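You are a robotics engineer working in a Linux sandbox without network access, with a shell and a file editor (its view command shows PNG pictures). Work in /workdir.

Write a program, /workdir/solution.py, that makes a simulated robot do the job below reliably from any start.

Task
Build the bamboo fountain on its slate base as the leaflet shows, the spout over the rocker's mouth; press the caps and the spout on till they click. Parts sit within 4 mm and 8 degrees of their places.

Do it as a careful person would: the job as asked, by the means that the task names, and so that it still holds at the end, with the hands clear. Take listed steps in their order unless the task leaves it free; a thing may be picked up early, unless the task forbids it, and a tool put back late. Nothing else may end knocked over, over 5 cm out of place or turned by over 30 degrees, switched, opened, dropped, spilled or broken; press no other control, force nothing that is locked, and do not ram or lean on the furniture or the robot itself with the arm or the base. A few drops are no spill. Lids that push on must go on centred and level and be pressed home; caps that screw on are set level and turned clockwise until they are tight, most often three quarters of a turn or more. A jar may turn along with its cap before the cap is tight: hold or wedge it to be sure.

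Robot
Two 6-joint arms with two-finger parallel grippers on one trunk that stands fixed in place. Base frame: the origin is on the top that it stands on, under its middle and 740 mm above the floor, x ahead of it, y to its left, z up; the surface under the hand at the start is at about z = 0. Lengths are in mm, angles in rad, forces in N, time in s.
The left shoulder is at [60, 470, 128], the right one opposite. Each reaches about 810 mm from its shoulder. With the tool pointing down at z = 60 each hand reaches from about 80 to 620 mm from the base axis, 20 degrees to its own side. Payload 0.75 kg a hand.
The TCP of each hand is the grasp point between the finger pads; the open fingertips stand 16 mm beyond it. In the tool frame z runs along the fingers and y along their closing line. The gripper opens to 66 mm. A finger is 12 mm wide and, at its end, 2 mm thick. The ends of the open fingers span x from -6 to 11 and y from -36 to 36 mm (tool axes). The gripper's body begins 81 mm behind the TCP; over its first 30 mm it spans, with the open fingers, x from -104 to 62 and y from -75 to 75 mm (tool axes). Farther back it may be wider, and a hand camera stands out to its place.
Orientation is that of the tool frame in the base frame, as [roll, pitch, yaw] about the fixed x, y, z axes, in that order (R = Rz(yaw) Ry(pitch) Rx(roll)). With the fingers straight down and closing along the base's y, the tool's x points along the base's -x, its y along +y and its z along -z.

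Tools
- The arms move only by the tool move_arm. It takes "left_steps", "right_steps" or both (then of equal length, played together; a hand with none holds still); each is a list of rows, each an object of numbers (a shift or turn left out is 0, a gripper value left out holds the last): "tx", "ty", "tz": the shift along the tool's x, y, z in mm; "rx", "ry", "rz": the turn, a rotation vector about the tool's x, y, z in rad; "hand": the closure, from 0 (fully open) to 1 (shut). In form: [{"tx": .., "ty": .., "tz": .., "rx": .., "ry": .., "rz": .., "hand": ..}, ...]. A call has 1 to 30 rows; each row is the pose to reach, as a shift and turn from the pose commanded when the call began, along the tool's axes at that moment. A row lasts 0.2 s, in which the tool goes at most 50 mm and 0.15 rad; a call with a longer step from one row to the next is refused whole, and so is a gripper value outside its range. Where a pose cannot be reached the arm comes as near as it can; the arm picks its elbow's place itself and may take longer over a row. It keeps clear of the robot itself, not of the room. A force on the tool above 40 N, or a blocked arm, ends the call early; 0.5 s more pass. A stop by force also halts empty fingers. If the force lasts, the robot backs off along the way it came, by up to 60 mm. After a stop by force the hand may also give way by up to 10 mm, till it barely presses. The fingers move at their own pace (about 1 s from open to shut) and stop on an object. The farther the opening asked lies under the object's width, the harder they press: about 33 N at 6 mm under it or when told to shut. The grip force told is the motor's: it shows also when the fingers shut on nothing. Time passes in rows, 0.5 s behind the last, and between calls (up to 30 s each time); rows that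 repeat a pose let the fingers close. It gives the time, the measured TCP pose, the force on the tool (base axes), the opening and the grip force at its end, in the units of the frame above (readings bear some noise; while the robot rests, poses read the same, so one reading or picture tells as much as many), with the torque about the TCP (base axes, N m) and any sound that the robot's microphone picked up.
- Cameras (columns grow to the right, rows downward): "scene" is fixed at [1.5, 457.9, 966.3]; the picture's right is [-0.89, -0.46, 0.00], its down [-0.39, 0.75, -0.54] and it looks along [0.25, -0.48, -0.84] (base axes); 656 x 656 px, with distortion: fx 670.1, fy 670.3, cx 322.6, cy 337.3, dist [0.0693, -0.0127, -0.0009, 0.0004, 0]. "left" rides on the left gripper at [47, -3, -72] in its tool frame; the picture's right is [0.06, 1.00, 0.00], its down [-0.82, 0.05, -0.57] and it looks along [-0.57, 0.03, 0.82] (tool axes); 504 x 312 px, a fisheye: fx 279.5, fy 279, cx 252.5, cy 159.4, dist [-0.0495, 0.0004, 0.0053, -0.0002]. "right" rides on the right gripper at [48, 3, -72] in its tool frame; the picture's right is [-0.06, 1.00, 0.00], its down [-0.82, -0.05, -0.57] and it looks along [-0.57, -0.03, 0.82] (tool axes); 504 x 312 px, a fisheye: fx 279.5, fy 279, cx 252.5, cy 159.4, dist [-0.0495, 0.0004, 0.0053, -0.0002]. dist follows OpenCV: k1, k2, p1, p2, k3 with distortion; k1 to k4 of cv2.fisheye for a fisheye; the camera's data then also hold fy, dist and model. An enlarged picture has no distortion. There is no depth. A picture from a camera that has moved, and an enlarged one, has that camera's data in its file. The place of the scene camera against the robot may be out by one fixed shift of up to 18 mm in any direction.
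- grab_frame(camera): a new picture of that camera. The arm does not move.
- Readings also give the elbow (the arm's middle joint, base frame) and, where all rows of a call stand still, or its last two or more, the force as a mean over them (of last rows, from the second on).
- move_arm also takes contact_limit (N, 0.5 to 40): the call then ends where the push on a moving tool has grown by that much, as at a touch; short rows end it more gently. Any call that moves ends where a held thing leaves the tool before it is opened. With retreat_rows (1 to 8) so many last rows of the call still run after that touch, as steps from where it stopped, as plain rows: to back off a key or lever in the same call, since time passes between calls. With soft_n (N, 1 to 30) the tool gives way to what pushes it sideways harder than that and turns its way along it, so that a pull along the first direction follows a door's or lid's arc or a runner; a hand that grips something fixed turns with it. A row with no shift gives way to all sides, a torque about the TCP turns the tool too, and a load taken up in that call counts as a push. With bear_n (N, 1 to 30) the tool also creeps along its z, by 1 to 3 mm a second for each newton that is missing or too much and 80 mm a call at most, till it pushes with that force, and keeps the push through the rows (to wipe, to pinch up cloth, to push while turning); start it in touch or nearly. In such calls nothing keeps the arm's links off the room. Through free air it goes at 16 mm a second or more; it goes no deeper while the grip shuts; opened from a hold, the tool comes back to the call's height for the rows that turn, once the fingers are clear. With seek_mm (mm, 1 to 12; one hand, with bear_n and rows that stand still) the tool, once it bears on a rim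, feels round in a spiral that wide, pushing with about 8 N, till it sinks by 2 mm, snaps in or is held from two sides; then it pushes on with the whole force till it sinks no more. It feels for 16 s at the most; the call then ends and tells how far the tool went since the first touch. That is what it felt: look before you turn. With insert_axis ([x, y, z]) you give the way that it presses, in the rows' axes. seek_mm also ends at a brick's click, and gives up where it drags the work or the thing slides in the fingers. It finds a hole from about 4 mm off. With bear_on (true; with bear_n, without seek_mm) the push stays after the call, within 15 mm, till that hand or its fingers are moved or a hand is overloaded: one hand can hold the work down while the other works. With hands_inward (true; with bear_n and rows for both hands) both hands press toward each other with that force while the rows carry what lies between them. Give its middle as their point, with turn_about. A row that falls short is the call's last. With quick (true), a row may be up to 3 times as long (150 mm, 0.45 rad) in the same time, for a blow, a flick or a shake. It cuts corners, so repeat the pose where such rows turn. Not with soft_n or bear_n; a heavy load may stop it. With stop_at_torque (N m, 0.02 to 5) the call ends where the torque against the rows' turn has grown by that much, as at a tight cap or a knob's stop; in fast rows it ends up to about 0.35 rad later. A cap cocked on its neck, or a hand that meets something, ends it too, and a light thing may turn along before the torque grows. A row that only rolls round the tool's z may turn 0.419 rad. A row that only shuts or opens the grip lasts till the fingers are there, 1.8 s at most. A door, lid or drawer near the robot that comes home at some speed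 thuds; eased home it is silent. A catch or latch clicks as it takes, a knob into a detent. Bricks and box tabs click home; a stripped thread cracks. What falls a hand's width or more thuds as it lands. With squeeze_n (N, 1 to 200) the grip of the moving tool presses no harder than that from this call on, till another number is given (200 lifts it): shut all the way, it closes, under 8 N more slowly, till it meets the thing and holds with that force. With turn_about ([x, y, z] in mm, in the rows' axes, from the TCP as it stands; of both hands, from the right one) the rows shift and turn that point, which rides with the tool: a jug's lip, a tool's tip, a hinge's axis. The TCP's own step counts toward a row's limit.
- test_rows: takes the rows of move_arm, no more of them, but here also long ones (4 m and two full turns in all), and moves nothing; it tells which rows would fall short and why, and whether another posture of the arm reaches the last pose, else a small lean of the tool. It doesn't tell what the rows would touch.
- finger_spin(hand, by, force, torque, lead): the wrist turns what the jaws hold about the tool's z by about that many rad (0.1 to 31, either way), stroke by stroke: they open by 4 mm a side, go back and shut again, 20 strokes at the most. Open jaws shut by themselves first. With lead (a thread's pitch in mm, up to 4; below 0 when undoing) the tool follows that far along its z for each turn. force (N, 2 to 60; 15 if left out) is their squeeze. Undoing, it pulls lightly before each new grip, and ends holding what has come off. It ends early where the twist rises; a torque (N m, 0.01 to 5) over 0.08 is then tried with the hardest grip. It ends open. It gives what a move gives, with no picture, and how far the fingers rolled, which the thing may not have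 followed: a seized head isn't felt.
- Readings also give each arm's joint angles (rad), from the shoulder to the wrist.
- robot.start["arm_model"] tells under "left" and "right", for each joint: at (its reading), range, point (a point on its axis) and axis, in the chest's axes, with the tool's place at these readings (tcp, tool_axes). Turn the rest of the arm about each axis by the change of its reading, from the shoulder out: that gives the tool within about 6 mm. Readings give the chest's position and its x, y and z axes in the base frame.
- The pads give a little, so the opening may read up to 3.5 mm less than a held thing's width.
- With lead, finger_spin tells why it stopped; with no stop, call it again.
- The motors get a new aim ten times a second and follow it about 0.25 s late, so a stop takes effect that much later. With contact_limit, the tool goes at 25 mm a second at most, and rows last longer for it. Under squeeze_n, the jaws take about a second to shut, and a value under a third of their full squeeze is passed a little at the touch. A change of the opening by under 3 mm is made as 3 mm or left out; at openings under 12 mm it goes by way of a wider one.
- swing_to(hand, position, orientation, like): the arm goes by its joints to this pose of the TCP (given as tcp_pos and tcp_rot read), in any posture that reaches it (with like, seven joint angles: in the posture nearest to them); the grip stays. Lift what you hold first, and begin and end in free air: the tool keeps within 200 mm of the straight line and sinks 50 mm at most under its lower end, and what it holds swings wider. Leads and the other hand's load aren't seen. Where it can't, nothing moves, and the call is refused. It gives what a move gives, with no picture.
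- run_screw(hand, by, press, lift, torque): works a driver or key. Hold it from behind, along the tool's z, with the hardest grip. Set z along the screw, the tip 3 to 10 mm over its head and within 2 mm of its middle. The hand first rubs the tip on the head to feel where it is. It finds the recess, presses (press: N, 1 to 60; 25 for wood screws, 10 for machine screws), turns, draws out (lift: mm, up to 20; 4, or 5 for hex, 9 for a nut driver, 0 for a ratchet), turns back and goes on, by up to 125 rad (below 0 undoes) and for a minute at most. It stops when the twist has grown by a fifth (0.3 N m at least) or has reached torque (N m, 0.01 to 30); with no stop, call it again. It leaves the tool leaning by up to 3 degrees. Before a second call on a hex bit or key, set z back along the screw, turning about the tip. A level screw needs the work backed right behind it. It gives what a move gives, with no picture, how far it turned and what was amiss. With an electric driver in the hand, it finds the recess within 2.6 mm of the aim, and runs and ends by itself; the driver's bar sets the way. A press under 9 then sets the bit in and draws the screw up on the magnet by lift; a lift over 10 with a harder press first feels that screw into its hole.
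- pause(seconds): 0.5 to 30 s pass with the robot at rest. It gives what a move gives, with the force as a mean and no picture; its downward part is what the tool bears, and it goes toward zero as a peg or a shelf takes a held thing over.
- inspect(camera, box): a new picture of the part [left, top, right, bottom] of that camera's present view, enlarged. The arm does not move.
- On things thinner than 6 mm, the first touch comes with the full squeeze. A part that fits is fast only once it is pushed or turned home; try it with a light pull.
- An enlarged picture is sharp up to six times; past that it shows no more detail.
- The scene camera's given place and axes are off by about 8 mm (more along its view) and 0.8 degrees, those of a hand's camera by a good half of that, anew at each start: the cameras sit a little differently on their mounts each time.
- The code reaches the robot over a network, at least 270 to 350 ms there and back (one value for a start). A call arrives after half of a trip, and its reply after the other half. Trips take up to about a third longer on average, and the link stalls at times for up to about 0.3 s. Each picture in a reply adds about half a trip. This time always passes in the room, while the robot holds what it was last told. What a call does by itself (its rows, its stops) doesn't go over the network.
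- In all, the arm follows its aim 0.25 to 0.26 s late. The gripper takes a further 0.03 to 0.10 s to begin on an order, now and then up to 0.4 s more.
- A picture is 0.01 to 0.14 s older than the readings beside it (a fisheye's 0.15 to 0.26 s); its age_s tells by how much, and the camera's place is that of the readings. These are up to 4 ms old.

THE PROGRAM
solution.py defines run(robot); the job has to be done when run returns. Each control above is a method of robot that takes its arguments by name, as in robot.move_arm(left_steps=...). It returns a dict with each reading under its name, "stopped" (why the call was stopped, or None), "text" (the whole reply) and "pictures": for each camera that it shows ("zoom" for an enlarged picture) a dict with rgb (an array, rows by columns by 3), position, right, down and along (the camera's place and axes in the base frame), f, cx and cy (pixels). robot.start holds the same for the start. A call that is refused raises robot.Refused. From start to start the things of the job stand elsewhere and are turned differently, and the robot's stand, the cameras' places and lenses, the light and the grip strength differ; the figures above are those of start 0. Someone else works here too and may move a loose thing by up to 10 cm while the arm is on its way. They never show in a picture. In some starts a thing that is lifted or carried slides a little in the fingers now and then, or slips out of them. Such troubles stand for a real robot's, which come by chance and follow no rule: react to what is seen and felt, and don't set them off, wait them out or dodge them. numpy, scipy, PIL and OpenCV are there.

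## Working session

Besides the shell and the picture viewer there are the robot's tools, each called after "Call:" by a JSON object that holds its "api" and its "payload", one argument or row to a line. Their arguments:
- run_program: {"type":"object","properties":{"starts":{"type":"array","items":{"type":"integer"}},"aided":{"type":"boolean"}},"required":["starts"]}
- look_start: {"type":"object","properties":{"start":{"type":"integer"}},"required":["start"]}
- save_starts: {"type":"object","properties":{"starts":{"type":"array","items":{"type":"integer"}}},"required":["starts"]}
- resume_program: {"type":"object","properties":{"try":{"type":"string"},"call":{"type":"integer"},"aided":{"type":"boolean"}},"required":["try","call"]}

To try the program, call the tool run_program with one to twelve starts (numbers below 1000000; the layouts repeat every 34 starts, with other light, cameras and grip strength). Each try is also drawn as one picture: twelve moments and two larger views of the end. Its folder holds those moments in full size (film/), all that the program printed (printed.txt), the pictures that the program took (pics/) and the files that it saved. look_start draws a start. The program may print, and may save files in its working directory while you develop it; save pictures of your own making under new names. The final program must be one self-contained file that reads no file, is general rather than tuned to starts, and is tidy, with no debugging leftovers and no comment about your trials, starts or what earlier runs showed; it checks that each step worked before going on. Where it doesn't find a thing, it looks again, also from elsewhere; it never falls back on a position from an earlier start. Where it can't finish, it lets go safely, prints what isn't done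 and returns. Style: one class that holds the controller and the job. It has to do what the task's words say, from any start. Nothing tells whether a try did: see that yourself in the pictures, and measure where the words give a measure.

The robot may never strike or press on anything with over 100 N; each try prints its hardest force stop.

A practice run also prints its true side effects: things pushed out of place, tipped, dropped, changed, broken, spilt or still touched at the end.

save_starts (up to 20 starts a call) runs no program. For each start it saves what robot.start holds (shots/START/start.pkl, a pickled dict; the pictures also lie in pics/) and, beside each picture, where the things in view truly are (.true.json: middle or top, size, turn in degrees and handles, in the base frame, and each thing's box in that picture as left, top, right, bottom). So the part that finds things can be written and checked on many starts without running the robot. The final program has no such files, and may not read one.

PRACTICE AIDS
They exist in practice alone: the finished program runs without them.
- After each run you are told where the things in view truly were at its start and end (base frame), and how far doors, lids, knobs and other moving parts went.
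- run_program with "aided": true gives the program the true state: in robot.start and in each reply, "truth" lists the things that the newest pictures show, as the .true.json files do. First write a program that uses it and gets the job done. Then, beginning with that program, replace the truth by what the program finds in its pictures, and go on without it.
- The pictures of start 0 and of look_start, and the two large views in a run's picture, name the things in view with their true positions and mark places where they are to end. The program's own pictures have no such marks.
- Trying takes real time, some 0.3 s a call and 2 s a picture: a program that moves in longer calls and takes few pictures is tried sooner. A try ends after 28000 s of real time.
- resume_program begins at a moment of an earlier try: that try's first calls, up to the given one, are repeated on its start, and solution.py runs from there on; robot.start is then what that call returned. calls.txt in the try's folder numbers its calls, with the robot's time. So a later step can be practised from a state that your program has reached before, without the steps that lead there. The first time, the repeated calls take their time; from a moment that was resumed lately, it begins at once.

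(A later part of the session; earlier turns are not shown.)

```bash
cd /workdir && ls && ls runs | tail -20 && cat dev/sum.sh && wc -l src/*.py
```

```text
build.py
dev
pics
runs
shots
solution.py
src
start0
tmp
011_start1
012_start0
012_start15
012_start19
012_start2
012_start3
012_start35
012_start4
012_start7
013_start0
014_start12
014_start16
014_start17
014_start19
014_start4
014_start5
014_start6
014_start7
014_start8
014_start9
#!/bin/bash
for d in /workdir/runs/$1_start${2:-*}; do echo "== $(basename $d) $(tail -1 $d/log.txt | cut -c1-16)"; grep -E "SETBACK|FIND AGAIN|reply|NOTE|PLAN [a-z ]* \[|calibrated" $d/log.txt | grep -v "heard: snap" | sed -E 's/(calibrated [a-z]* \[[^]]*\]).*/\1/; s/ pad .*//' | cut -c1-${3:-170}; done
   203 src/a_kin.py
   115 src/b_solid.py
   198 src/c_parts.py
   248 src/d_vision.py
   257 src/e_arm.py
   210 src/f_look.py
   215 src/g_find.py
   149 src/h_plan.py
   450 src/i_job.py
    72 src/y_dev.py
     4 src/z_run.py
  2121 total
```

```bash
cd /workdir && cat src/i_job.py
```

```text
    # ------------------------------------------------------------ close looks

    def close_views(self, points, border=14):
        return [view for view in (self.look(arm, points, border) for arm in (None, *self.arms)) if view]

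    def close_fit(self, views, form, place, spread, without, worker):
        """Fits a shape, and the base with it, to the views of all cameras.

        place(x, trim) is its pose for the six parameters x and a correction of the working hand's pose."""
        self.dev_fit(views, form, place, spread, without, worker)  #dev
        about, middle = self.tool(worker)[:3, 3], place(np.zeros(6), np.eye(4))[:3, 3]
        aims = [apply(view.camera, np.linalg.norm(middle - view.camera[:3, 3]) * Z) for view in views]
        slack = [[0.5] * 3 + [0.0003] * 3 if view.arm is None else [2.0] * 3 + [0.004] * 3 for view in views]
        full_spread = spread_of(np.ones(6), [1.5] * 3, [0.005] * 3, *slack)
        full_spread[:6, :6] = spread

        def trim(x):
            return nudged(np.eye(4), x[6:12], about)

        def poses(x):
            cameras = [trim(x) @ view.camera if view.arm is worker else nudged(view.camera, v, aim)
                       for view, aim, v in zip(views, aims, x[12:].reshape(-1, 6))]
            T = place(x[:6], trim(x))
            return [(camera, T) for camera in cameras] + [(camera, self.base.T) for camera in cameras]

        def run(start, reaches):
            screens = self.standing(without, self.base) + [(form, poses(start)[0][1], reaches[0] / 2 + 1)]
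            pairs = [(view, form, self.standing(without)) for view in views] + [(view, BASE.form, screens) for view in views]
            result = fit(pairs, poses, full_spread, reaches, start)
            lines = result.lines[:len(views)]
            result.pairs = pairs  #dev
            result.T, result.trim = result.poses[0][1], trim(result.x)
            result.match = sum(line.match * line.seen for line in lines) / (sum(line.seen for line in lines) + 5)
            return result

        best = run(np.zeros(len(full_spread)), (4, 3, 2))
        for attempt in range(14):
            if best.match > 0.93 - 0.012 * attempt:
                break
            start = np.zeros(len(full_spread))
            start[:6] = self.random.multivariate_normal(np.zeros(6), spread) * np.minimum(attempt, np.repeat([1.5, 1 + attempt / 5], 3))
            best = max(best, run(start, (10, 6, 3.5, 2)), key=lambda result: result.match - 0.008 * result.strain)
        return run(best.x, (2, 1.5))

    def locate(self, part, T, worker, seated=False, views=None):
        """Looks closely at a part that should rest at T; gives its pose, or None if it is not there."""
        kind, middle, axis = part.kind, apply(T, part.kind.form.centre), T[:3, :3] @ part.kind.axis
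        points = apply(T, kind.form.points)
        views = views or self.close_views(np.vstack([points, oblong(70, 70, SLAB, *middle[:2])]) if seated else points, 22)
        spread = spread_of([3, 3, 4], [0.06] * 3) if seated else spread_of([5, 5, 1], [0.04, 0.04, 0.1])
        if kind.turns and kind is not RAIL:
            spread[3:, 3:] += (0.2 if kind is POST and not seated else 0.05) * np.outer(axis, axis)
        result = self.close_fit(views, kind.form, lambda x, _: nudged(T, x, middle), spread, part, worker)
        shown, fill = np.array([filled(view, camera, kind.form, result.T, self.standing(part))
                                for view, (camera, _) in zip(views, result.poses)]).T
        self.dev_show("locate " + kind.name, views, result, result.pairs)  #dev
        self.dev("    moved", apply(result.T, kind.form.centre) - middle, np.degrees(result.x[3:6]), "trim", result.x[6:9], "fill", fill, "match", result.match)  #dev
        if not convincing(result.match, shown @ fill / (shown.sum() + 1e-9)):
            return None
        worker.trim = result.trim @ worker.trim
        return result.T

    def locate_load(self, arm):
        """Measures how the part lies in the fingers and where the hand is against the base."""
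        kind, tool, grip = arm.held.kind, self.tool(arm), arm.grip
        points = apply(tool @ grip, kind.form.points)
        views = self.close_views(np.vstack([points, oblong(70, 70, SLAB, *points.mean(0)[:2])]))
        spread = spread_of([4, 1, 4], [0.03, 0.15, 0.03])
        if kind.turns:
            spread[3:, 3:] += 0.02 * np.outer(grip[:3, :3] @ kind.axis, grip[:3, :3] @ kind.axis)
        result = self.close_fit(views, kind.form, lambda x, trim: trim @ tool @ nudged(grip, x, PAD), spread, arm.held, arm)
        self.dev_show("load " + kind.name, views, result, result.pairs)  #dev
        self.dev("    grip", result.x[:3], np.degrees(result.x[3:6]), "trim", result.x[6:9], np.degrees(result.x[9:12]), "tip", (result.T - tool @ grip)[:3, 3], "match", result.match)  #dev
        if result.match < 0.62:
            return False
        arm.trim, arm.grip = result.trim @ arm.trim, nudged(grip, result.x[:6], PAD)
        return True

    def change_view(self, arm, T):
        """Moves an empty hand to some other place from which its camera sees a point."""
        arm.trim, target = np.eye(4), T[:3, 3]
        screens = self.standing() + self.arm_bodies(self.other(arm))
        choices = self.viewpoints(arm, target, (200, 400), (0.3, 1.1), 20)
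        choices.sort(key=lambda q: hidden(circle(25, 25, count=4) + target, self.camera(arm, q)[:3, 3], screens).sum())
        self.go_to_any(arm, choices[:8])

    def forget(self, things):
        self.things = [thing for thing in self.things if not any(thing is other for other in things)]
        for step in self.steps:
            if any(step.part is thing for thing in things):
                step.part = None

    def find_again(self, things):
        self.dev("FIND AGAIN", [thing.kind.name for thing in things], things[0].T[:3, 3])  #dev
        self.forget(things)
        self.search([thing.kind for thing in things], apply(things[0].T, things[0].kind.form.centre))

    def check_table(self):
        """Finds anew the things that the scene camera no longer shows at their places; tells if all were there."""
        things = [thing for thing in self.things if thing.kind is not LEAFLET
                  and not any(other.kind is thing.kind and alike(thing.kind, thing.T, other.T, 4, 0.2) for other in self.suspects)]
        view = self.look(None, np.vstack([apply(thing.T, thing.kind.skin[::20]) for thing in [self.base, *things]]), 20)
        for thing in things:
            if thing.kind.holds:
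                shown, fill = filled(view, view.camera, thing.kind.form, thing.T, self.standing(thing))
                moved = shown > 0.6 and fill < 0.25
            else:
                finding = self.examine(thing.kind, thing.T, [view], thing)
                moved = finding.shown > 0.4 and not (finding.match > 0.55 and alike(thing.kind, finding.T, thing.T, 6, 0.04))
                self.dev("    board", thing.kind.name, finding.shown, finding.match, np.array(offset(thing.kind, finding.T, thing.T)))  #dev
            if not moved:
                continue
            self.dev("NOTE moved", thing.kind.name)  #dev
            self.suspects.append(Bag(kind=thing.kind, T=thing.T))
            if thing is self.base:
                self.follow_base()
            elif thing.built:
                self.review([step for step in self.steps if step.part is thing])
            else:
                self.find_again([thing] + [part for part in self.loose_parts() if thing.kind is HOLDER and beside(thing, part) < 0])
            return False
        return True

    # ------------------------------------------------------------ handling parts

    def grip(self, arm, opening):
        self.play(arm, [arm.command], opening)

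    def relax(self, arm):
        self.play(arm, [self.command_for(arm, arm.q)])

    def withdraw(self, arm, tool, pace):
        """Moves straight toward a pose, as far as the arm reaches."""
        self.follow(arm, self.line(arm, self.tool(arm), tool, 8)[0] or [arm.q], pace, free=False)

    def take(self, carry):
        """Grips a part and lifts it clear; tells False if it or another thing has been moved meanwhile."""
        arm, hold, part = carry.arm, carry.hold, carry.part
        self.travel(arm, self.posture(arm, backed(carry.start @ hold.tool, STANDOFF)), SPAN)
        T = self.locate(part, carry.start, arm, seated=beside(self.base, part) < 0)
        if T is not None:
            part.T = T
        if not self.check_table():
            return False
        if T is None:
            self.find_again([part])
        if T is None or not alike(part.kind, T, carry.start, 6, 0.17):
            return False
        tool = T @ hold.tool
        tool = raised(tool, max(0, 2 - apply(tool, hand_points(carry.take_opening)[0])[:, 2].min()))
        self.slide(arm, backed(tool, 40), opening=carry.take_opening)
        self.settle(arm, backed(tool, 40), tolerance=2.5)
        self.slide(arm, backed(tool, 1), 12)
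        self.settle(arm, tool, tolerance=1.2)
        grip = inv(self.tool(arm)) @ T
        self.grip(arm, 0)
        self.dev("  gripped", part.kind.name, arm.opening, "of", hold.width, self.reply[arm.side + "_finger_force"], self.dev_miss); self.dev_miss.clear()  #dev
        if not -5 < arm.opening - hold.width < 3:
            raise Setback(f"the fingers missed the {part.kind.name}")
        arm.held, arm.grip, arm.width = part, pose(-apply(grip @ hold.tool, PAD)[1] * Y) @ grip, arm.opening
        self.withdraw(arm, raised(self.tool(arm), 38), 12)
        self.check_load(arm)
        return True

    def check_load(self, arm):
        if arm.opening < arm.width - 6:
            raise Setback(f"the {arm.held.kind.name} slipped out of the fingers")

    def load_pose(self, arm):
        return self.tool(arm) @ arm.grip

    def tool_for(self, arm, T):
        """The tool pose that puts the held part at T."""
        return T @ inv(arm.grip)

    def watch_load(self, carry):
        """Sees how the part lies in the fingers, and checks that it can be set in like that."""
        arm = carry.arm
        self.check_load(arm)
        if not self.locate_load(arm):
            self.change_view(self.other(arm), self.load_pose(arm))
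            if not self.locate_load(arm):
                return
        tool = self.tool_for(arm, carry.end)
        slide = untwist(arm.grip @ carry.hold.tool)
        if np.linalg.norm(slide * np.repeat([1, 60], 3)) > 6:
            postures = [self.posture(arm, way) for way in (tool, raised(tool, carry.entry + 12), backed(tool, 40))]
            if any(q is None or self.gap(arm, q, carry.put_opening, self.obstacles()) < -2 for q in postures):
                raise Setback(f"the {arm.held.kind.name} has shifted in the fingers")

    def align(self, carry, T, tip, tolerance):
        """Brings the held part to a pose, most exactly at one of its points, by sight."""
        arm = carry.arm
        for _ in range(4):
            self.settle(arm, self.tool_for(arm, T), apply(arm.grip, tip), tolerance)
            self.watch_load(carry)
            miss = apply(self.load_pose(arm), tip) - apply(T, tip)
            self.dev("    align", miss, np.degrees(offset(arm.held.kind, self.load_pose(arm), T)[1]), self.dev_miss); self.dev_miss.clear()  #dev
            if np.linalg.norm(miss * [1, 1, 0.3]) < 1.4 * tolerance and alike(arm.held.kind, self.load_pose(arm), T, 9, 0.04 * tolerance):
                break

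    def lower(self, arm, goal, catches):
        """Lowers the held part straight down to its goal, feeling its way at the heights where it may catch."""
        height = self.load_pose(arm)[2, 3] - goal[2, 3]
        while height > -3:
            free = min([height - catch - 2 for catch in catches if height > catch - 6] + [height - 2, 18])
            height = max(height - max(free, 4), -3)
            q = self.posture(arm, self.tool_for(arm, raised(goal, height)))
            if q is None:
                raise Setback(f"the {arm.side} arm cannot reach")
            self.follow(arm, [q], 25, free=False)
            lag = self.load_pose(arm)[2, 3] - goal[2, 3] - height
            self.dev_miss.append((round(float(height), 1), *np.round(self.load_pose(arm)[:3, 3] - goal[:3, 3], 1).tolist(), arm.force[2]))  #dev
            if lag > 8.5 or lag > 4.5 and arm.force[2] > 10:
                break
        self.dev("    lower", self.dev_miss); self.dev_miss.clear()  #dev

    def let_go(self, arm, opening):
        """Opens the fingers and backs away along them."""
        if arm.held:
            arm.held.T, arm.held = self.load_pose(arm), None
        self.grip(arm, opening)
        self.withdraw(arm, backed(self.tool(arm), STANDOFF), 16)
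        self.grip(arm, SPAN)

    def put(self, carry):
        """Carries the held part over its goal and sets it in."""
        arm, goal, kind = carry.arm, carry.end, carry.part.kind
        tip, catches = np.zeros(3) if carry.entry else kind.form.centre, [carry.entry]
        if carry.final and kind is RAIL:
            tip, catches = apply(inv(goal) @ self.base.T, [*CANE_HOLES[0], goal[2, 3]]), [carry.entry - 18 * k for k in range(4)]
        if carry.final and kind is ROCKER:
            goal = goal @ pose(R=rot(-0.04 * Y))
        arm.trim, self.clicked = np.eye(4), False
        self.travel(arm, self.posture(arm, self.tool_for(arm, raised(goal, carry.entry + 22))))
        self.watch_load(carry)
        for _ in range(5):
            self.slide(arm, self.tool_for(arm, raised(goal, carry.entry + 12)))
            self.align(carry, raised(goal, carry.entry + 6), tip, 1.0 if carry.entry else 3.0)
            self.lower(arm, goal, catches)
            if carry.entry and self.load_pose(arm)[2, 3] - goal[2, 3] < min(catches) - 2.5:
                self.locate_load(arm)
            height = self.load_pose(arm)[2, 3] - goal[2, 3]
            if not carry.entry or self.clicked or height < min(catches) - 3.5:
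                if arm.force[2] > 6:
                    self.relax(arm)
                return self.let_go(arm, carry.put_opening)
            self.withdraw(arm, raised(self.tool(arm), carry.entry + 10 - height), 12)
        raise Setback(f"the {kind.name} does not go in")

    def push(self, arm, point):
        """Bears straight down at a point with growing force, till something clicks; then eases off."""
        top = self.tool(arm)
        for force in (9, 14, 19, 23, 27, 31, 34):
            sunk = top[2, 3] - self.tool(arm)[2, 3]
            q = self.posture(arm, raised(top, -sunk))
            if q is None or self.clicked or sunk > 14:
                break
            frames = chain(np.zeros(3), q + arm.errors[:6])
            load = torques(frames, apply(frames.tool @ inv(top), point), -force * Z)
            command = self.command_for(arm, q, np.tanh(load * GIVE / 0.01)) + GIVE * load
            self.play(arm, np.linspace(arm.command, command, 3)[1:])
            self.dev("    push", force, self.tool(arm)[:3, 3] - top[:3, 3], arm.force)  #dev
        self.relax(arm)

    def touch(self, part, point, shift, leans):
        """Sets the shut fingertips on a point of a part, in a posture in which they can go on by a shift."""
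        tools = np.array([pose(point, rot(k * np.pi / 8 * Z) @ rot((np.pi + lean) * Y)) @ pose(-TIP) for k in range(16) for lean in leans])
        choices = [(cost + 8 * (1 + tool[2, 2]) + np.linalg.norm(self.tool(arm)[:3, 3] - point) / 1500
                    + self.random.uniform(0, 0.2), arm, tool)
                   for arm in self.arms for cost, tool in zip(self.reach_costs(arm, tools, 30), tools) if np.isfinite(cost)]
        for _, arm, tool in sorted(choices, key=lambda choice: choice[0]):
            if all(self.room_at(arm, way, 0, 30, self.obstacles(part))[0] < 1 for way in (tool, pose(shift) @ tool)):
                break
        else:
            raise Setback(f"no hand can get at the {part.kind.name}")
        self.make_way(arm, [raised(tool, STANDOFF), tool, pose(shift) @ tool], apply(part.T, part.kind.skin[::6]))
        self.travel(arm, self.posture(arm, raised(tool, 35)), 0)
        self.grip(arm, 0)
        self.locate(part, part.T, arm, seated=True)
        self.slide(arm, raised(tool, 8))
        self.settle(arm, raised(tool, 6), TIP, 1.5)
        self.slide(arm, raised(tool, -3), 6, free=False)
        return arm, tool

    def press(self, part, step):
        """Presses a part that sits loosely on its place home."""
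        top = apply(raised(self.goal_of(step), 1), part.kind.form.points[:, 2].max() * Z)
        top[2] = max(top[2], apply(part.T, part.kind.form.points)[:, 2].max())
        arm, tool = self.touch(part, top, -5 * Z, np.linspace(-0.3, 0.3, 5))
        self.push(arm, top)
        self.withdraw(arm, raised(tool, 50), 12)
        self.grip(arm, SPAN)
        self.follow_up(part, self.goal_of(step), arm)

    def drag(self, part):
        """Draws a low part that no hand can grip over the table, to where it has more room."""
        points, others = apply(part.T, part.kind.skin), self.standing(part) + self.fixtures()
        shift = max(circle(55, count=16), key=lambda way: sum(clearance(points + k * way, 0, others, 80) for k in (0.3, 0.6, 1)))
        top = apply(part.T, part.kind.form.centre + 13 * X * (part.kind is RAIL))
        top[2] = points[:, 2].max()
        arm, tool = self.touch(part, top, shift, np.linspace(-0.45, 0.45, 7))
        self.slide(arm, raised(tool, -6), 6, free=False)
        self.slide(arm, pose(shift) @ raised(tool, -6), 6, free=False)
        self.withdraw(arm, pose(shift) @ raised(tool, STANDOFF), 12)
        self.grip(arm, SPAN)
        part.T = pose(shift) @ part.T
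        self.follow_up(part, part.T, arm)

    def make_way(self, arm, tools, points):
        """Parks the other hand clear of an arm's coming tool poses, with its camera on some points."""
        busy = [arm.q] + [self.posture(arm, tool) for tool in tools]
        self.watch(self.other(arm), points, [q for q in busy if q is not None])

    def bring(self, carry):
        """Makes one carry, and looks at what came of it."""
        arm, part = carry.arm, carry.part
        tools = [T @ carry.hold.tool for T in (carry.start, carry.end)]
        self.make_way(arm, [*(backed(tool, STANDOFF) for tool in tools), *tools, raised(tools[1], carry.entry + 5)],
                      apply(raised(carry.end, carry.entry + 5), part.kind.skin[::6]))
        if arm.held or self.take(carry):
            self.put(carry)
            self.follow_up(part, carry.end, arm)

    def follow_up(self, part, meant, worker):
        """Sees where a part has come to rest. If it seems to sit amiss, it is looked at from elsewhere too."""
        found, seated = [], beside(self.base, part) < 0
        for attempt, guess in enumerate((meant, part.T, meant) if seated else (meant,)):
            if attempt:
                self.change_view(worker, guess)
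            T = self.locate(part, guess, worker, seated)
            if T is not None:
                found.append(T)
                self.dev("RESULT", part.kind.name, (inv(self.base.T) @ T)[:3, 3], np.array(offset(part.kind, T, meant)), self.clicked)  #dev
                if alike(part.kind, T, meant, *SEATED):
                    break
        if found:
            part.T = found[-1]
        else:
            self.find_again([part])

    # ------------------------------------------------------------ the job

    def advance(self, step):
        """Does the next thing that a step needs."""
        kind, goal = step.kind, self.goal_of(step)
        held = [arm.held for arm in self.arms if arm.held]
        parts = sorted((part for part in self.loose_parts() if part.kind is kind), key=lambda part: offset(kind, part.T, goal)[0])
        if not held:
            if not parts:
                if self.search([kind]):
                    raise Setback(f"the {kind.name} was not found")
                return
            part = parts[0]
            if step.clicks and not self.clicked and alike(kind, part.T, raised(goal, 2.5), 4.5, SEATED[1]):
                return self.press(part, step)
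            if alike(kind, part.T, goal, *(CLICKED_ON if self.clicked and kind is CAP else SEATED)) and self.clicked >= step.clicks:
                part.built, step.part, self.clicked = True, part, False
                return
            first = self.hindrance() or part
            near = [other for other in self.loose_parts() if other is not first and apart(other, first) < 70]
            held = [first, *sorted(near, key=lambda other: apart(other, first)), *parts[:1] * (first is not part)]
        carry = next(filter(None, (self.plan(part, step) for part in held)), None)
        if carry:
            self.bring(carry)
        elif apply(held[0].T, held[0].kind.skin)[:, 2].max() < 40 and not any(arm.held for arm in self.arms):
            self.drag(held[0])
        else:
            raise Setback(f"no hand can bring the {kind.name}")

    def recover(self):
        """Gets the hands clear after a setback, and looks for a part that has been lost."""
        for arm in self.arms:
            part = arm.held
            if part:
                self.withdraw(arm, raised(self.tool(arm), 25), 12)
                self.grip(arm, 0)
                part.T = self.load_pose(arm)
                if arm.opening > arm.width - 6:
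                    continue
            if part or self.tool(arm)[2, 3] < CRUISE_HEIGHT + 15:
                self.let_go(arm, min(max(arm.opening, arm.width if part else 0) + 15, SPAN))
            if part:
                self.find_again([part])

    def finish(self, step):
        """Works at a step till it is done; tells False if it has to give up."""
        upset = False
        while not step.part:
            if step.tries >= 16 or step.setbacks >= 6:
                return False
            step.tries += 1
            try:
                if upset:
                    self.recover()
                upset = False
                self.advance(step)
            except (Setback, self.robot.Refused) as setback:
                print(f"Setback: {setback}")
                self.dev("SETBACK", setback)  #dev
                step.setbacks, upset = step.setbacks + 1, True
        return True

    def review(self, steps):
        """Looks the parts of finished steps over, and reopens the steps whose parts are out of place."""
        points = np.vstack([apply(self.goal_of(step), step.kind.skin[::25]) for step in steps])
        for arm in self.arms:
            self.watch(arm, points, [self.other(arm).q])
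        views, amiss = self.close_views(points, 25), []
        for step in steps:
            T = self.locate(step.part, self.goal_of(step), self.arms[0], True, views)
            self.arms[0].trim = np.eye(4)
            if T is None or not alike(step.kind, T, self.goal_of(step), *SEATED):
                amiss.append(step)
        for step in amiss:
            part, goal = step.part, self.goal_of(step)
            self.dev("NOTE amiss", step.kind.name)  #dev
            self.follow_up(part, goal, min(self.arms, key=lambda arm: np.linalg.norm(arm.shoulder - goal[:3, 3])))
            if not alike(step.kind, part.T, goal, *(CLICKED_ON if step.kind is CAP else SEATED)):
                part.built, step.part = False, None

    def leave(self):
        """Sets down what a hand still holds, and takes both hands clear."""
        for arm in self.arms:
            try:
                if arm.held:
                    carry = self.plan(arm.held, Bag(kind=None, setbacks=0))
                    if carry:
                        self.put(carry)
                    else:
                        self.lower(arm, raised(self.load_pose(arm), -self.load_pose(arm)[2, 3]), range(0, 400, 4))
                        self.let_go(arm, SPAN)
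                self.recover()
                self.go_to_any(arm, self.viewpoints(arm, arm.shoulder * [5, 0.8, 0], (330, 450), (1.0, 1.5), 5))
            except (Setback, self.robot.Refused) as setback:
                print(f"Setback: {setback}")

    def build(self):
        try:
            self.survey()
            while (open_steps := [step for step in self.steps if not step.part]) and self.finish(open_steps[0]):
                if all(step.part for step in self.steps):
                    self.review(self.steps)
        except (Setback, self.robot.Refused) as setback:
            print(f"Setback: {setback}")
        self.leave()
        undone = [step.kind.name for step in self.steps if not step.part]
        print("Not in place: " + ", ".join(undone) if undone else "The fountain is built.")
        self.dev("END", undone)  #dev
```

```bash
cd /workdir && cat src/a_kin.py src/b_solid.py src/c_parts.py
```

```text
import itertools
from types import SimpleNamespace as Bag

import cv2
import numpy as np
from scipy.spatial import ConvexHull

# ---------------------------------------------------------------- rigid motions

X, Y, Z = np.eye(3)


def unit(v):
    return np.asarray(v, float) / max(np.linalg.norm(v), 1e-12)


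def rot(vector):
    """Rotation matrix of a rotation vector."""
    return cv2.Rodrigues(np.asarray(vector, float))[0]


def rotvec(R):
    """Rotation vector of a rotation matrix."""
    s = 0.5 * np.array([R[2, 1] - R[1, 2], R[0, 2] - R[2, 0], R[1, 0] - R[0, 1]])
    sine, cosine = np.linalg.norm(s), (R[0, 0] + R[1, 1] + R[2, 2] - 1) / 2
    if cosine < -0.99:
        return cv2.Rodrigues(np.ascontiguousarray(R[:3, :3]))[0].ravel()
    return s if sine < 1e-9 else s * np.arctan2(sine, cosine) / sine


def pose(p=(0, 0, 0), R=None):
    T = np.eye(4)
    T[:3, 3] = p
    if R is not None:
        T[:3, :3] = R
    return T


def inv(T):
    return pose(-T[:3, :3].T @ T[:3, 3], T[:3, :3].T)


def apply(T, points):
    return np.asarray(points, float) @ T[:3, :3].T + T[:3, 3]


def twist(v):
    """Pose of a shift v[:3] and a turn v[3:]."""
    return pose(v[:3], rot(v[3:]))


def untwist(T):
    return np.concatenate([T[:3, 3], rotvec(T)])


def backed(tool, distance):
    return tool @ pose(-distance * Z)


def raised(T, height):
    return pose(height * Z) @ T


def nudged(T, v, about):
    """A pose after a shift v[:3] and a turn v[3:] about a point, in the outer frame."""
    return pose(about) @ twist(v) @ pose(-about) @ T


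def spin(angle):
    return pose(R=rot(angle * Z))


def angle_between(a, b):
    return np.arccos(np.clip(unit(a) @ unit(b), -1, 1))


def camera_pose(picture):
    u, _, v = np.linalg.svd(np.array([picture["right"], picture["down"], picture["along"]]).T)
    return pose(picture["position"], u @ v)


# ---------------------------------------------------------------- the arms

UPPER_ARM, UPPER_BEND = np.hypot(60, 300), np.arctan2(60, 300)
FOREARM, HAND, SPAN = 300.0, 199.7, 66.0
PAD, TIP = np.array([3.5, 0, 9]), np.array([4.2, 0, 16])
FLANGE = np.array([[0.0, 0, 1], [0, 1, 0], [-1, 0, 0]])
JOINT_LOW = np.array([-2.6, -1.1, 0.42, -2.0, 0.2, -2.95])
JOINT_HIGH = np.array([2.6, 1.16, 2.85, 2.0, 2.1, 2.95])
STICTION = np.array([4.7, 10.5, 7, 0.7, 0.8, 4]) * 1e-3  # rad by which a joint trails its command
SAG = np.array([0, 2.9, 2.0, 20, 13, 0]) * 1e-3  # rad per N m of the arm's weight
GIVE = np.array([14, 3.3, 3.3, 30, 14, 50]) * 1e-3  # rad per N m of load


def chain(shoulder, q):
    """Poses of the upper arm, the forearm and the tool at the joint angles q, with the joints' axes and pivots."""
    waist = rot(q[0] * Z)
    upper = waist @ rot(q[1] * Y)
    elbow = shoulder + upper @ [60, 0, 300]
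    lower = waist @ rot((q[1] + q[2] - np.pi / 2) * Y)
    fore = lower @ rot(q[3] * X)
    wrist = elbow + FOREARM * fore[:, 0]
    hand = fore @ rot(q[4] * Y) @ rot(q[5] * X)
    return Bag(upper=pose(shoulder, upper), lower=pose(elbow, lower), tool=pose(wrist + HAND * hand[:, 0], hand @ FLANGE),
               axes=np.array([Z, waist[:, 1], waist[:, 1], fore[:, 0], fore[:, 1], hand[:, 0]]),
               pivots=np.array([shoulder, shoulder, elbow, wrist, wrist, wrist]))


def forward(shoulder, q):
    return chain(shoulder, q).tool


def backward(shoulder, T):
    """Joint angles (elbow up, wrist bent forward) for one or many tool poses; NaN out of reach."""
    w = T[..., :3, 3] - HAND * T[..., :3, 2] - shoulder
    cosine = ((w ** 2).sum(-1) - UPPER_ARM ** 2 - FOREARM ** 2) / (2 * UPPER_ARM * FOREARM)
    bend = np.arccos(np.where(np.abs(cosine) < 1, cosine, np.nan))
    inner = np.arctan2(FOREARM * np.sin(bend), UPPER_ARM + FOREARM * np.cos(bend))
    q0 = np.arctan2(w[..., 1], w[..., 0])
    q1 = np.arctan2(np.hypot(w[..., 0], w[..., 1]), w[..., 2]) - inner - UPPER_BEND
    q2 = bend + UPPER_BEND
    along = np.stack([np.cos(q0) * np.sin(q1 + q2), np.sin(q0) * np.sin(q1 + q2), np.cos(q1 + q2)], -1)
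    across = np.stack([-np.sin(q0), np.cos(q0), 0 * q0], -1)
    M = np.stack([along, across, np.cross(along, across)], -2) @ T[..., :3, :3] @ FLANGE.T
    return np.stack([q0, q1, q2, np.arctan2(M[..., 1, 0], -M[..., 2, 0]),
                     np.arccos(np.clip(M[..., 0, 0], -1, 1)), np.arctan2(M[..., 0, 1], M[..., 0, 2])], -1)


def within_limits(q, slack=0.0):
    return ((q > JOINT_LOW - slack) & (q < JOINT_HIGH + slack)).all(-1)


def awkwardness(q):
    """Cost of a posture: it grows toward the joints' limits and is infinite beyond them."""
    room = np.minimum(q - JOINT_LOW, JOINT_HIGH - q)
    cost = (np.maximum(1 - room / 0.25, 0) ** 2).sum(-1) + 0.12 * q[..., 3] ** 2 + 0.02 * q[..., 5] ** 2
    return np.where(within_limits(q), cost, np.inf)


def torques(links, point, force):
    """Joint torques, in N m, of a force that acts at a point."""
    return (links.axes * np.cross(point - links.pivots, force)).sum(1) * 1e-3


def weight_torques(q):
    links = chain(np.zeros(3), q)
    elbow, wrist = links.pivots[2:4]
    masses = ((0.8, 0.7 * elbow, 2), (0.75, 0.4 * elbow + 0.6 * wrist, 3), (0.85, apply(links.tool, [-8, 0, 70 - HAND]), 6))
    levers = links.axes[:, 1::-1] * [1, -1]
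    return sum(9.81e-3 * mass * (levers * (point - links.pivots)[:, :2]).sum(1) * (np.arange(6) < joints)
               for mass, point, joints in masses)


# An arm's errors: joint offsets, joint flex, the stand's shift and tilt, the camera's shift and turn.
ARM_ERRORS = np.hstack([[0.045] * 6, [0.001, 0.004, 0.005, 0.015, 0.015, 0.001], [25, 25, 2], [0.005] * 2, [4, 4, 7], [0.01] * 3])
CAMERA_SEAT = np.array([48.0, 0, -72])
GAZE = 0.45  # rad from the fingers' line to the middle of what the hand camera sees past them


def stand(shoulder, errors):
    return pose(shoulder) @ twist(np.append(errors[12:17], 0))


def bending(q, errors):
    return errors[:6] + errors[6:12] * weight_torques(q)


def true_tool(shoulder, q, errors):
    return stand(shoulder, errors) @ forward(np.zeros(3), q + bending(q, errors))


def true_camera(tool, lens, errors):
    return tool @ nudged(lens, errors[17:], CAMERA_SEAT)


def derivative(function, x, scales):
    """Rates at which a pose, in its own frame, changes with each of its parameters."""
    undo = inv(function(x))
    return np.array([untwist(undo @ function(x + h * e)) / h for h, e in zip(1e-3 * scales, np.eye(len(x)))]).T


def stride(a, b):
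    """Length of a move between two postures, in mm of the tool's travel or its like in turning."""
    change = untwist(inv(forward(np.zeros(3), a)) @ forward(np.zeros(3), b))
    return max(np.linalg.norm(change[:3]), 300 * np.linalg.norm(change[3:]), 200 * np.abs(b - a).max())


def subdivided(path, step):
    postures = [path[0]]
    for a, b in zip(path, path[1:]):
        postures += list(np.linspace(a, b, int(stride(a, b) / step) + 2)[1:])
    return np.array(postures)


def paced(path, pace):
    """Postures along a path, one for each row, that ease in and out and lie at most pace apart."""
    postures = subdivided(path, 15)
    lengths = np.cumsum([0] + [stride(a, b) + 1e-6 for a, b in zip(postures, postures[1:])])
    for count in itertools.count(1):
        speeds = np.minimum(np.minimum(np.arange(count) + 1, np.arange(count, 0, -1)), 3) / 3
        if speeds.sum() * pace >= lengths[-1]:
            stops = np.cumsum(speeds) / speeds.sum() * lengths[-1]
            return np.array([np.interp(stops, lengths, joint) for joint in postures.T]).T


# ---------------------------------------------------------------- shapes

def circle(radius, z=0.0, x=0.0, y=0.0, count=40):
    a = np.arange(count) * 2 * np.pi / count
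    return np.stack([x + radius * np.cos(a), y + radius * np.sin(a), np.full(count, float(z))], 1)


def oblong(length, width, z, x=0.0, y=0.0):
    return np.array([[x + i * length / 2, y + j * width / 2, z] for i, j in ((1, 1), (-1, 1), (-1, -1), (1, -1))])


def lathe(*profile):
    """Corner points of a convex body of revolution, from its (radius, height) pairs."""
    return np.vstack([circle(r, z) for r, z in profile])


def block(xs, ys, zs):
    return np.array(list(itertools.product(xs, ys, zs)), float)


def cut(points, normal, through):
    """Corner points of what is left of a convex body behind a plane."""
    side = (points - through) @ unit(normal)
    faces = ConvexHull(points).simplices
    a, b = faces.ravel(), np.roll(faces, 1, 1).ravel()
    crossing = side[a] * side[b] < 0
    a, b = a[crossing], b[crossing]
    share = (side[a] / (side[a] - side[b]))[:, None]
    return np.vstack([points[side <= 0], points[a] + share * (points[b] - points[a])])


def bounded(points, **fields):
    centre = (points.max(0) + points.min(0)) / 2
    return Bag(points=points, centre=centre, half=points.max(0) - centre,
               radius=np.linalg.norm(points - centre, axis=1).max(), **fields)


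def shape(bodies, marks=(), colour=None, spacing=2.0):
    """A union of convex bodies, with sampled edges. A mark is a closed line on a face and its normal."""
    solids, edges = [], []
    for index, points in enumerate(bodies):
        hull = ConvexHull(points)
        normals = hull.equations[:, :3]
        for face, others in enumerate(hull.neighbors):
            for corner, other in enumerate(others):
                cosine = normals[face] @ normals[other]
                if other > face and cosine < 0.99999:
                    a, b = points[np.delete(hull.simplices[face], corner)]
                    edges.append((a, b, normals[face], normals[other], cosine < 0.4, index))
        solids.append(bounded(points[hull.vertices], planes=np.unique(hull.equations.round(4), axis=0),
                              faces=points[hull.simplices]))
    for line, normal in marks:
        edges += [(a, b, normal, normal, True, -1) for a, b in zip(line, np.roll(line, -1, 0))]
    samples = []
    for a, b, n1, n2, sharp, index in edges:
        length = np.linalg.norm(b - a)
        count = max(1, round(length / spacing))
        samples += [(a + (b - a) * (k + 0.5) / count, (b - a) / max(length, 1e-9), n1, n2, sharp, index, length / count)
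                    for k in range(count)]
    fields = dict(zip(("at", "along", "n1", "n2", "sharp", "owner", "length"), map(np.array, zip(*samples))))
    form = bounded(np.vstack([solid.points for solid in solids]), solids=solids, colour=colour, **fields)
    scatter = form.centre + form.half * np.random.default_rng(0).uniform(-1, 1, (2500, 3))
    inside = distance(form, scatter, 1.0) < -0.6
    form.filling, form.volume = scatter[inside][:300], inside.mean() * 8 * form.half.prod()
    return form


def distance(form, points, limit):
    """How far points in a shape's frame lie outside it at least, up to a limit."""
    gaps = np.full(len(points), float(limit))
    for solid in form.solids:
        near = np.flatnonzero((np.abs(points - solid.centre) < solid.half + limit).all(1))
        if len(near):
            gaps[near] = np.minimum(gaps[near], (points[near] @ solid.planes[:, :3].T + solid.planes[:, 3]).max(1))
    return gaps


def skin(form, spacing):
    """Points spread over the surface of a shape, its corners first."""
    points = [form.points]
    for a, b, c in np.vstack([solid.faces for solid in form.solids]):
        count = int(1.5 * max(np.linalg.norm([a - b, b - c, c - a], axis=1)) / spacing) + 1
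        i, j = np.triu_indices(count + 1)
        points.append((np.outer(i, a) + np.outer(j - i, b) + np.outer(count - j, c)) / count)
    points = np.vstack(points)
    points = points[distance(form, points, 1.0) > -0.5]
    return points[np.unique(np.floor(points / spacing), axis=0, return_index=True)[1]]


def clearance(points, margins, things, limit):
    """The least gap, up to a limit, between points with margins round them and things given as (shape, pose, margin)."""
    least, reach = limit, limit + np.max(margins)
    low, high = points.min(0), points.max(0)
    for form, T, margin in things:
        centre, half = apply(T, form.centre), np.abs(T[:3, :3]) @ form.half + reach + margin
        if (centre + half > low).all() and (centre - half < high).all():
            gaps = distance(form, (points - T[:3, 3]) @ T[:3, :3], reach + margin)
            least = min(least, (gaps - margins).min() - margin)
    return least


def pierce(solid, eye, rays, grow=0.0):
    """Where each ray from the eye enters a solid, in ray lengths; infinite where it misses."""
    entry = np.full(len(rays), np.inf)
    to_centre = solid.centre - eye
    miss = to_centre @ to_centre - np.maximum(rays @ to_centre, 0) ** 2 / (rays ** 2).sum(1)
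    near = np.flatnonzero(miss < (solid.radius + 2 * abs(grow)) ** 2)
    if len(near):
        slope = rays[near] @ solid.planes[:, :3].T + 1e-12
        t = (grow - solid.planes[:, :3] @ eye - solid.planes[:, 3]) / slope
        first, last = np.where(slope < 0, t, -np.inf).max(1), np.where(slope > 0, t, np.inf).min(1)
        entry[near] = np.where((first < last) & (first > 0), first, np.inf)
    return entry


# ---------------------------------------------------------------- the robot's bodies

def loft(*sections):
    """Convex bodies between rectangles, each given as (x range, y range, z)."""
    rings = [block(xs, ys, [z]) for xs, ys, z in sections]
    return [np.vstack(pair) for pair in zip(rings, rings[1:])]


KNUCKLE = ((-21, 18), (3, 20), -24)
FINGERTIP = shape(loft(((0, 8.5), (0, 1.6), 16), KNUCKLE), spacing=50)
FINGER_ROOT = shape(loft(KNUCKLE, ((-26, 28), (5, 26), -50), ((-26, 28), (-8, 28), -78)), spacing=50)
PALM = shape([block((-20, 26), (-76, 76), (-100, -76)), block((-45, 25), (-40, 40), (-145, -100)),
              block((-110, -45), (-24, 24), (-142, -95)), block((26, 63), (-14, 14), (-100, -74))], spacing=50)
WRIST = shape([block((-42, 25), (-35, 35), (-222, -145))], spacing=50)
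UPPER_LINK = shape([block((-22, 22), (-22, 22), (0, 300)), block((-25, 25), (-48, 48), (-25, 70)),
                    block((-25, 85), (-48, 48), (250, 325))], spacing=50)
LOWER_LINK = shape([block((-22, 75), (-52, 52), (-22, 22)), block((75, 200), (-24, 24), (-24, 24)),
                    block((165, 300), (-34, 34), (-34, 34))], spacing=50)
PLINTH = shape([lathe((104, 0), (104, 14)), lathe((70, 0), (62, 80)), lathe((55, 80), (55, 150)),
                block((-205, -60), (-55, 55), (0, 45))], spacing=50)
KEEP_OUT = shape([lathe((100, -50), (113, 80))], spacing=50)  # round a plinth; the controller bars the hand from it
MAST = shape([lathe((58, 0), (58, 50), (35, 110)), np.vstack([circle(32, 60), circle(32, 580, -170)]),
              block((-210, -70), (-75, 75), (580, 760))], spacing=50)
SLAB_OF_ROOM = shape([block((-2000, 2000), (-2000, 2000), (-500, 0))], spacing=4000)
UPPER_BEADS = np.array([[0, 0, 130, 32], [0, 0, 180, 32], [0, 0, 230, 32], [10, 0, 285, 55], [60, 0, 300, 55]], float)
LOWER_BEADS = np.array([[x, 0, 0, 55 if x < 80 else 40] for x in range(40, 301, 26)], float)
FINGER_SKIN = np.vstack([skin(FINGERTIP, 4), skin(FINGER_ROOT, 11)])
PALM_SKIN = skin(PALM, 15)


def finger_poses(opening):
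    right = pose(opening / 2 * Y)
    return right, np.diag([1, -1, 1, 1]) @ right


def hand_points(opening):
    """Points on the gripper in the tool frame, and the margin that each needs."""
    points = np.vstack([apply(T, FINGER_SKIN) for T in finger_poses(opening)] + [PALM_SKIN])
    return points, np.interp(points[:, 2], [-100, -24, 16], [7, 3, 1.5])


def holds_for(form, grips, turns):
    """Ways to hold a shape: the tool's pose in its frame, the width between the pads, and a cost."""
    found = []
    for point, width, lines, cost in grips:
        shut, wide = hand_points(width + 1)[0], hand_points(width + 9)[0]
        for line, sign, angle in itertools.product(lines, (1, -1)[:1 + (turns == 1)], np.radians(range(-165, 181, 15))):
            along = -rot(angle * line) @ Z
            R = np.column_stack([np.cross(sign * line, along), sign * line, along])
            tool = pose(point - R @ PAD, R)
            if all(distance(form, apply(backed(tool, back), points), 5).min() > room
                   for back, points, room in ((0, shut, 0), (0, wide, 2), (15, wide, 2), (35, wide, 2))):
                found.append(Bag(tool=tool, width=width, cost=cost + 0.3 * min(angle ** 2, 2.5)))
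    return found


# ---------------------------------------------------------------- the fountain's parts

SLAB = 22.0
CANE_HOLES = [(40 + 26 * k, 62) for k in range(4)]
HOLDER_HOLES = [(u, v) for u in (-69, -23, 23, 69) for v in (-35, 35)]
CANE_FOOT = 6.0
MORTISES = [(5, 36), (5, -36)]
ROD, ROD_TOP = (-66, 56), 159
BOWL_RECESS, STONE_RECESS = (-78, 0), (102.4, 0)
ON_SIDE, UPSIDE_DOWN = rot(np.pi / 2 * Y), rot(np.pi * X)


def resting(form, R):
    """The pose of a shape turned by R, with its middle over the origin and its lowest point at height zero."""
    return pose([*-(R @ form.centre)[:2], -(form.points @ R[2]).min()], R)


def kind(name, form, turns, grips=(), rests=(), tumbles=(), axis=Z):
    """A kind of thing. It looks the same after each of so many turns about its z (0: any turn).

    grips are (pad point, width, closing lines, cost);
    rests are the attitudes in which it may be put down, tumbles those in which it may also be found."""
    return Bag(name=name, form=form, turns=turns, holds=holds_for(form, grips, turns), axis=axis,
               skin=skin(form, max(6, form.radius / 10)),
               rests=[resting(form, R) for R in rests], tumbles=[resting(form, R) for R in tumbles])


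def cane_kind(name, length):
    form = shape([lathe((4.2, 0), (5.9, 3), (5.9, length - 3), (4.2, length)), lathe((8.45, 39), (8.45, 41))], colour="bamboo")
    lying = rot((np.pi / 2 + (-0.07 if length < 80 else 2.5 / (length - 44))) * Y)
    return kind(name, form, 0, [((length - 14) * Z, 12, [Y], 0)], [lying], [np.eye(3)])


def is_cane(kind):
    return kind.name.endswith("cane")


def post_kind():
    prong = cut(cut(lathe((14, 84), (14, 100), (12.4, 103)), -X, 3.6 * X), [-1, 0, 0.5], [3.6, 0, 97])
    tenon = np.vstack([oblong(14.2, 6.2, 0), oblong(18, 10, 3), oblong(18, 10, 16)])
    form = shape([tenon, lathe((14, 15), (14, 84)), prong, prong * [-1, 1, 1]], colour="bamboo")
    rolled = [ON_SIDE @ rot(k * np.pi / 4 * Z) for k in range(4)]
    lines = circle(1, count=24)[:12]
    return kind("post", form, 2, [(72 * Z, 28, lines, 0), (50 * Z, 28, lines, 0.4)], rolled, [np.eye(3), UPSIDE_DOWN])


def rocker_kind():
    across = rot(np.pi / 2 * X).T
    tube = cut(lathe((15, -79), (15, 104)) @ ON_SIDE.T, [-1, 0, 1.355], [-63.6, 0, 0])
    form = shape([tube, lathe((2.8, -47), (2.8, 47)) @ across, lathe((5.7, -19.3), (5.7, 19.3)) @ across], colour="bamboo")
    grips = [(np.array([x, 0, 1]), 30, [Y], cost) for x, cost in ((32, 0), (48, 0.4), (-30, 0.8))]
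    return kind("rocker", form, 1, grips, [np.eye(3)], [UPSIDE_DOWN], X)


def spout_kind():
    nozzle = lathe((6.45, 0), (6.45, 54)) @ rot((np.pi / 2 + 0.215) * X).T + 27.7 * Z
    form = shape([lathe((14.8, 0), (14.8, 40), (14, 41), (8, 42.5), (2, 43)), nozzle], [(circle(8.2), -Z)], "bamboo")
    lines = circle(1, count=8)[:4]
    grips = [(26 * Z, 30, [X], 0), (38 * Z, 30, lines, 0.6), (40.5 * Z, 30, lines, 0.8), (8 * Z, 30, lines, 1.0)]
    lying = [rot(0.16 * X) @ rot(side * np.pi / 2 * Y) for side in (-1, 1)]
    return kind("spout", form, 1, grips, [np.eye(3)] + lying, [UPSIDE_DOWN])


def round_kind(name, bodies, circles, colour, grips, rests=(), tumbles=()):
    """A body of revolution; circles gives the radii of the lines on its top and bottom faces."""
    faces = ((np.vstack(bodies)[:, 2].max(), Z), (0, -Z))
    form = shape(bodies, [(circle(radius, z), normal) for radius, (z, normal) in zip(circles, faces)], colour)
    return kind(name, form, 0, [(z * Z, width, [Y], cost) for z, width, cost in grips], [np.eye(3), *rests], tumbles)


CANES = [cane_kind(name, length) for name, length in
         (("longest cane", 120), ("long cane", 102), ("medium cane", 84), ("short cane", 66))]
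POST, ROCKER, SPOUT = post_kind(), rocker_kind(), spout_kind()
COLUMN = round_kind("column", [lathe((14.9, 0), (14.9, 100))], [8.7, 8.7], "bamboo", [(86, 30, 0), (60, 30, 0.3)], [ON_SIDE])
COLLAR = round_kind("collar", [lathe((17.7, 0), (17.7, 12.7))], [7.7, 7.7], "cord", [(10, 35, 0), (12, 35, 0.5)], tumbles=[ON_SIDE])
CAP = round_kind("cap", [lathe((17.8, 0), (17.8, 18.3), (15, 21.2))], [15, 14.7], "wood", [(12, 36, 0)], [ON_SIDE], [UPSIDE_DOWN])
BOWL = round_kind("bowl", [lathe((17, 0), (18.4, 2), (18.4, 9)), lathe((18.4, 8.9), (27.9, 15.6), (27.9, 30))],
                  [24.4], "glaze", [(23, 56, 0)], [rot(np.pi / 3 * Y)], [UPSIDE_DOWN, ON_SIDE])
STONE = round_kind("stone", [lathe((19.4, 0), (19.5, 20), (17.8, 27), (15.2, 32), (8, 36))],
                   [], "stone", [(19, 39, 0)], [ON_SIDE], [UPSIDE_DOWN])
RAIL = kind("rail", shape([block((-54, 54), (-12, 12), (0, 12))],
                          [(circle(7.06, z, x), up) for x in (-39, -13, 13, 39) for z, up in ((12, Z), (0, -Z))], "wood"), 2,
            [(np.array([x, 0, z]), 24, [Y], (x / 40) ** 2 + (z - 10) / 4) for x in (0, -26, 26, -48, 48) for z in (10, 12)],
            [np.eye(3)], [rot(np.pi / 2 * X)], X)
BASE = kind("slate base", shape(
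    [block((-140, 140), (-80, 80), (0, SLAB)), lathe((5, SLAB - 1), (5, ROD_TOP - 3), (3.3, ROD_TOP)) + [*ROD, 0]],
    [(circle(6.3, SLAB, *hole), Z) for hole in CANE_HOLES] + [(oblong(18.9, 10.9, SLAB, *hole), Z) for hole in MORTISES]
    + [(circle(18.8, SLAB, *BOWL_RECESS), Z), (circle(20.8, SLAB, *STONE_RECESS), Z)], "slate", 2.5), 1, rests=[np.eye(3)])
HOLDER = kind("holder", shape([block((-95, 95), (-55, 55), (0, SLAB))], colour="wood", spacing=3), 2, rests=[np.eye(3)])
LEAFLET = kind("leaflet", shape([np.vstack([block((0, 193), (-210, 210), [0]), block([146], (-210, 210), [269])])],
                                colour="paper", spacing=8), 1, rests=[np.eye(3)])


def offset(kind, T, U):
    """Distance of the middles and angle between two poses of a kind of thing, its symmetry allowed for."""
    shift = np.linalg.norm(apply(T, kind.form.centre) - apply(U, kind.form.centre))
    if not kind.turns:
        return shift, angle_between(T[:3, 2], U[:3, 2])
    return shift, min(np.linalg.norm(rotvec(inv(T) @ U @ spin(2 * np.pi * k / kind.turns))) for k in range(kind.turns))


def alike(kind, T, U, shift, angle):
    return (np.array(offset(kind, T, U)) < [shift, angle]).all()


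def beside(board, part):
    """How far beside a board a part lies; less than zero if it is over it."""
    return (np.abs(apply(inv(board.T) @ part.T, part.kind.skin)) - board.kind.form.half)[:, :2].max(1).min()


def apart(part, other):
    return clearance(apply(part.T, part.kind.skin), 0, [(other.kind.form, other.T, 0)], 100)


def step(kind, place, height, entry, pitch=0.0, clicks=False):
    """A part's seat in the base's frame; it begins to engage so far above it."""
    return Bag(kind=kind, seat=pose([*place, height], rot(pitch * Y)), entry=entry, clicks=clicks,
               part=None, tries=0, setbacks=0)


def leaflet_steps():
    """The leaflet's steps in their order."""
    return [*(step(cane, hole, CANE_FOOT, SLAB - CANE_FOOT) for cane, hole in zip(CANES[::-1], CANE_HOLES[::-1])),
            step(RAIL, np.mean(CANE_HOLES, 0), CANE_FOOT + 41, 79),
            step(COLUMN, ROD, SLAB, ROD_TOP - SLAB),
            step(COLLAR, ROD, SLAB + 100, ROD_TOP - SLAB - 100),
            step(STONE, STONE_RECESS, SLAB - 7, 7),
            step(BOWL, BOWL_RECESS, SLAB - 7, 7),
            *(step(POST, mortise, SLAB - 15, 15) for mortise in MORTISES),
            step(ROCKER, np.mean(MORTISES, 0), 94, 19, pitch=0.25),
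            *(step(CAP, mortise, 102, 8, clicks=True) for mortise in MORTISES),
            step(SPOUT, ROD, 135.3, ROD_TOP - 135.3, clicks=True)]


def variants(kind, T):
    """The poses in which a kind of thing looks as it does at T."""
    if not kind.turns and abs(T[2, 2]) < 0.9:
        T = T @ spin(np.arctan2(T[2, 1], T[2, 0]))
    count = kind.turns or 24
    return np.array([T @ spin(2 * np.pi * k / count) for k in range(count)])
```

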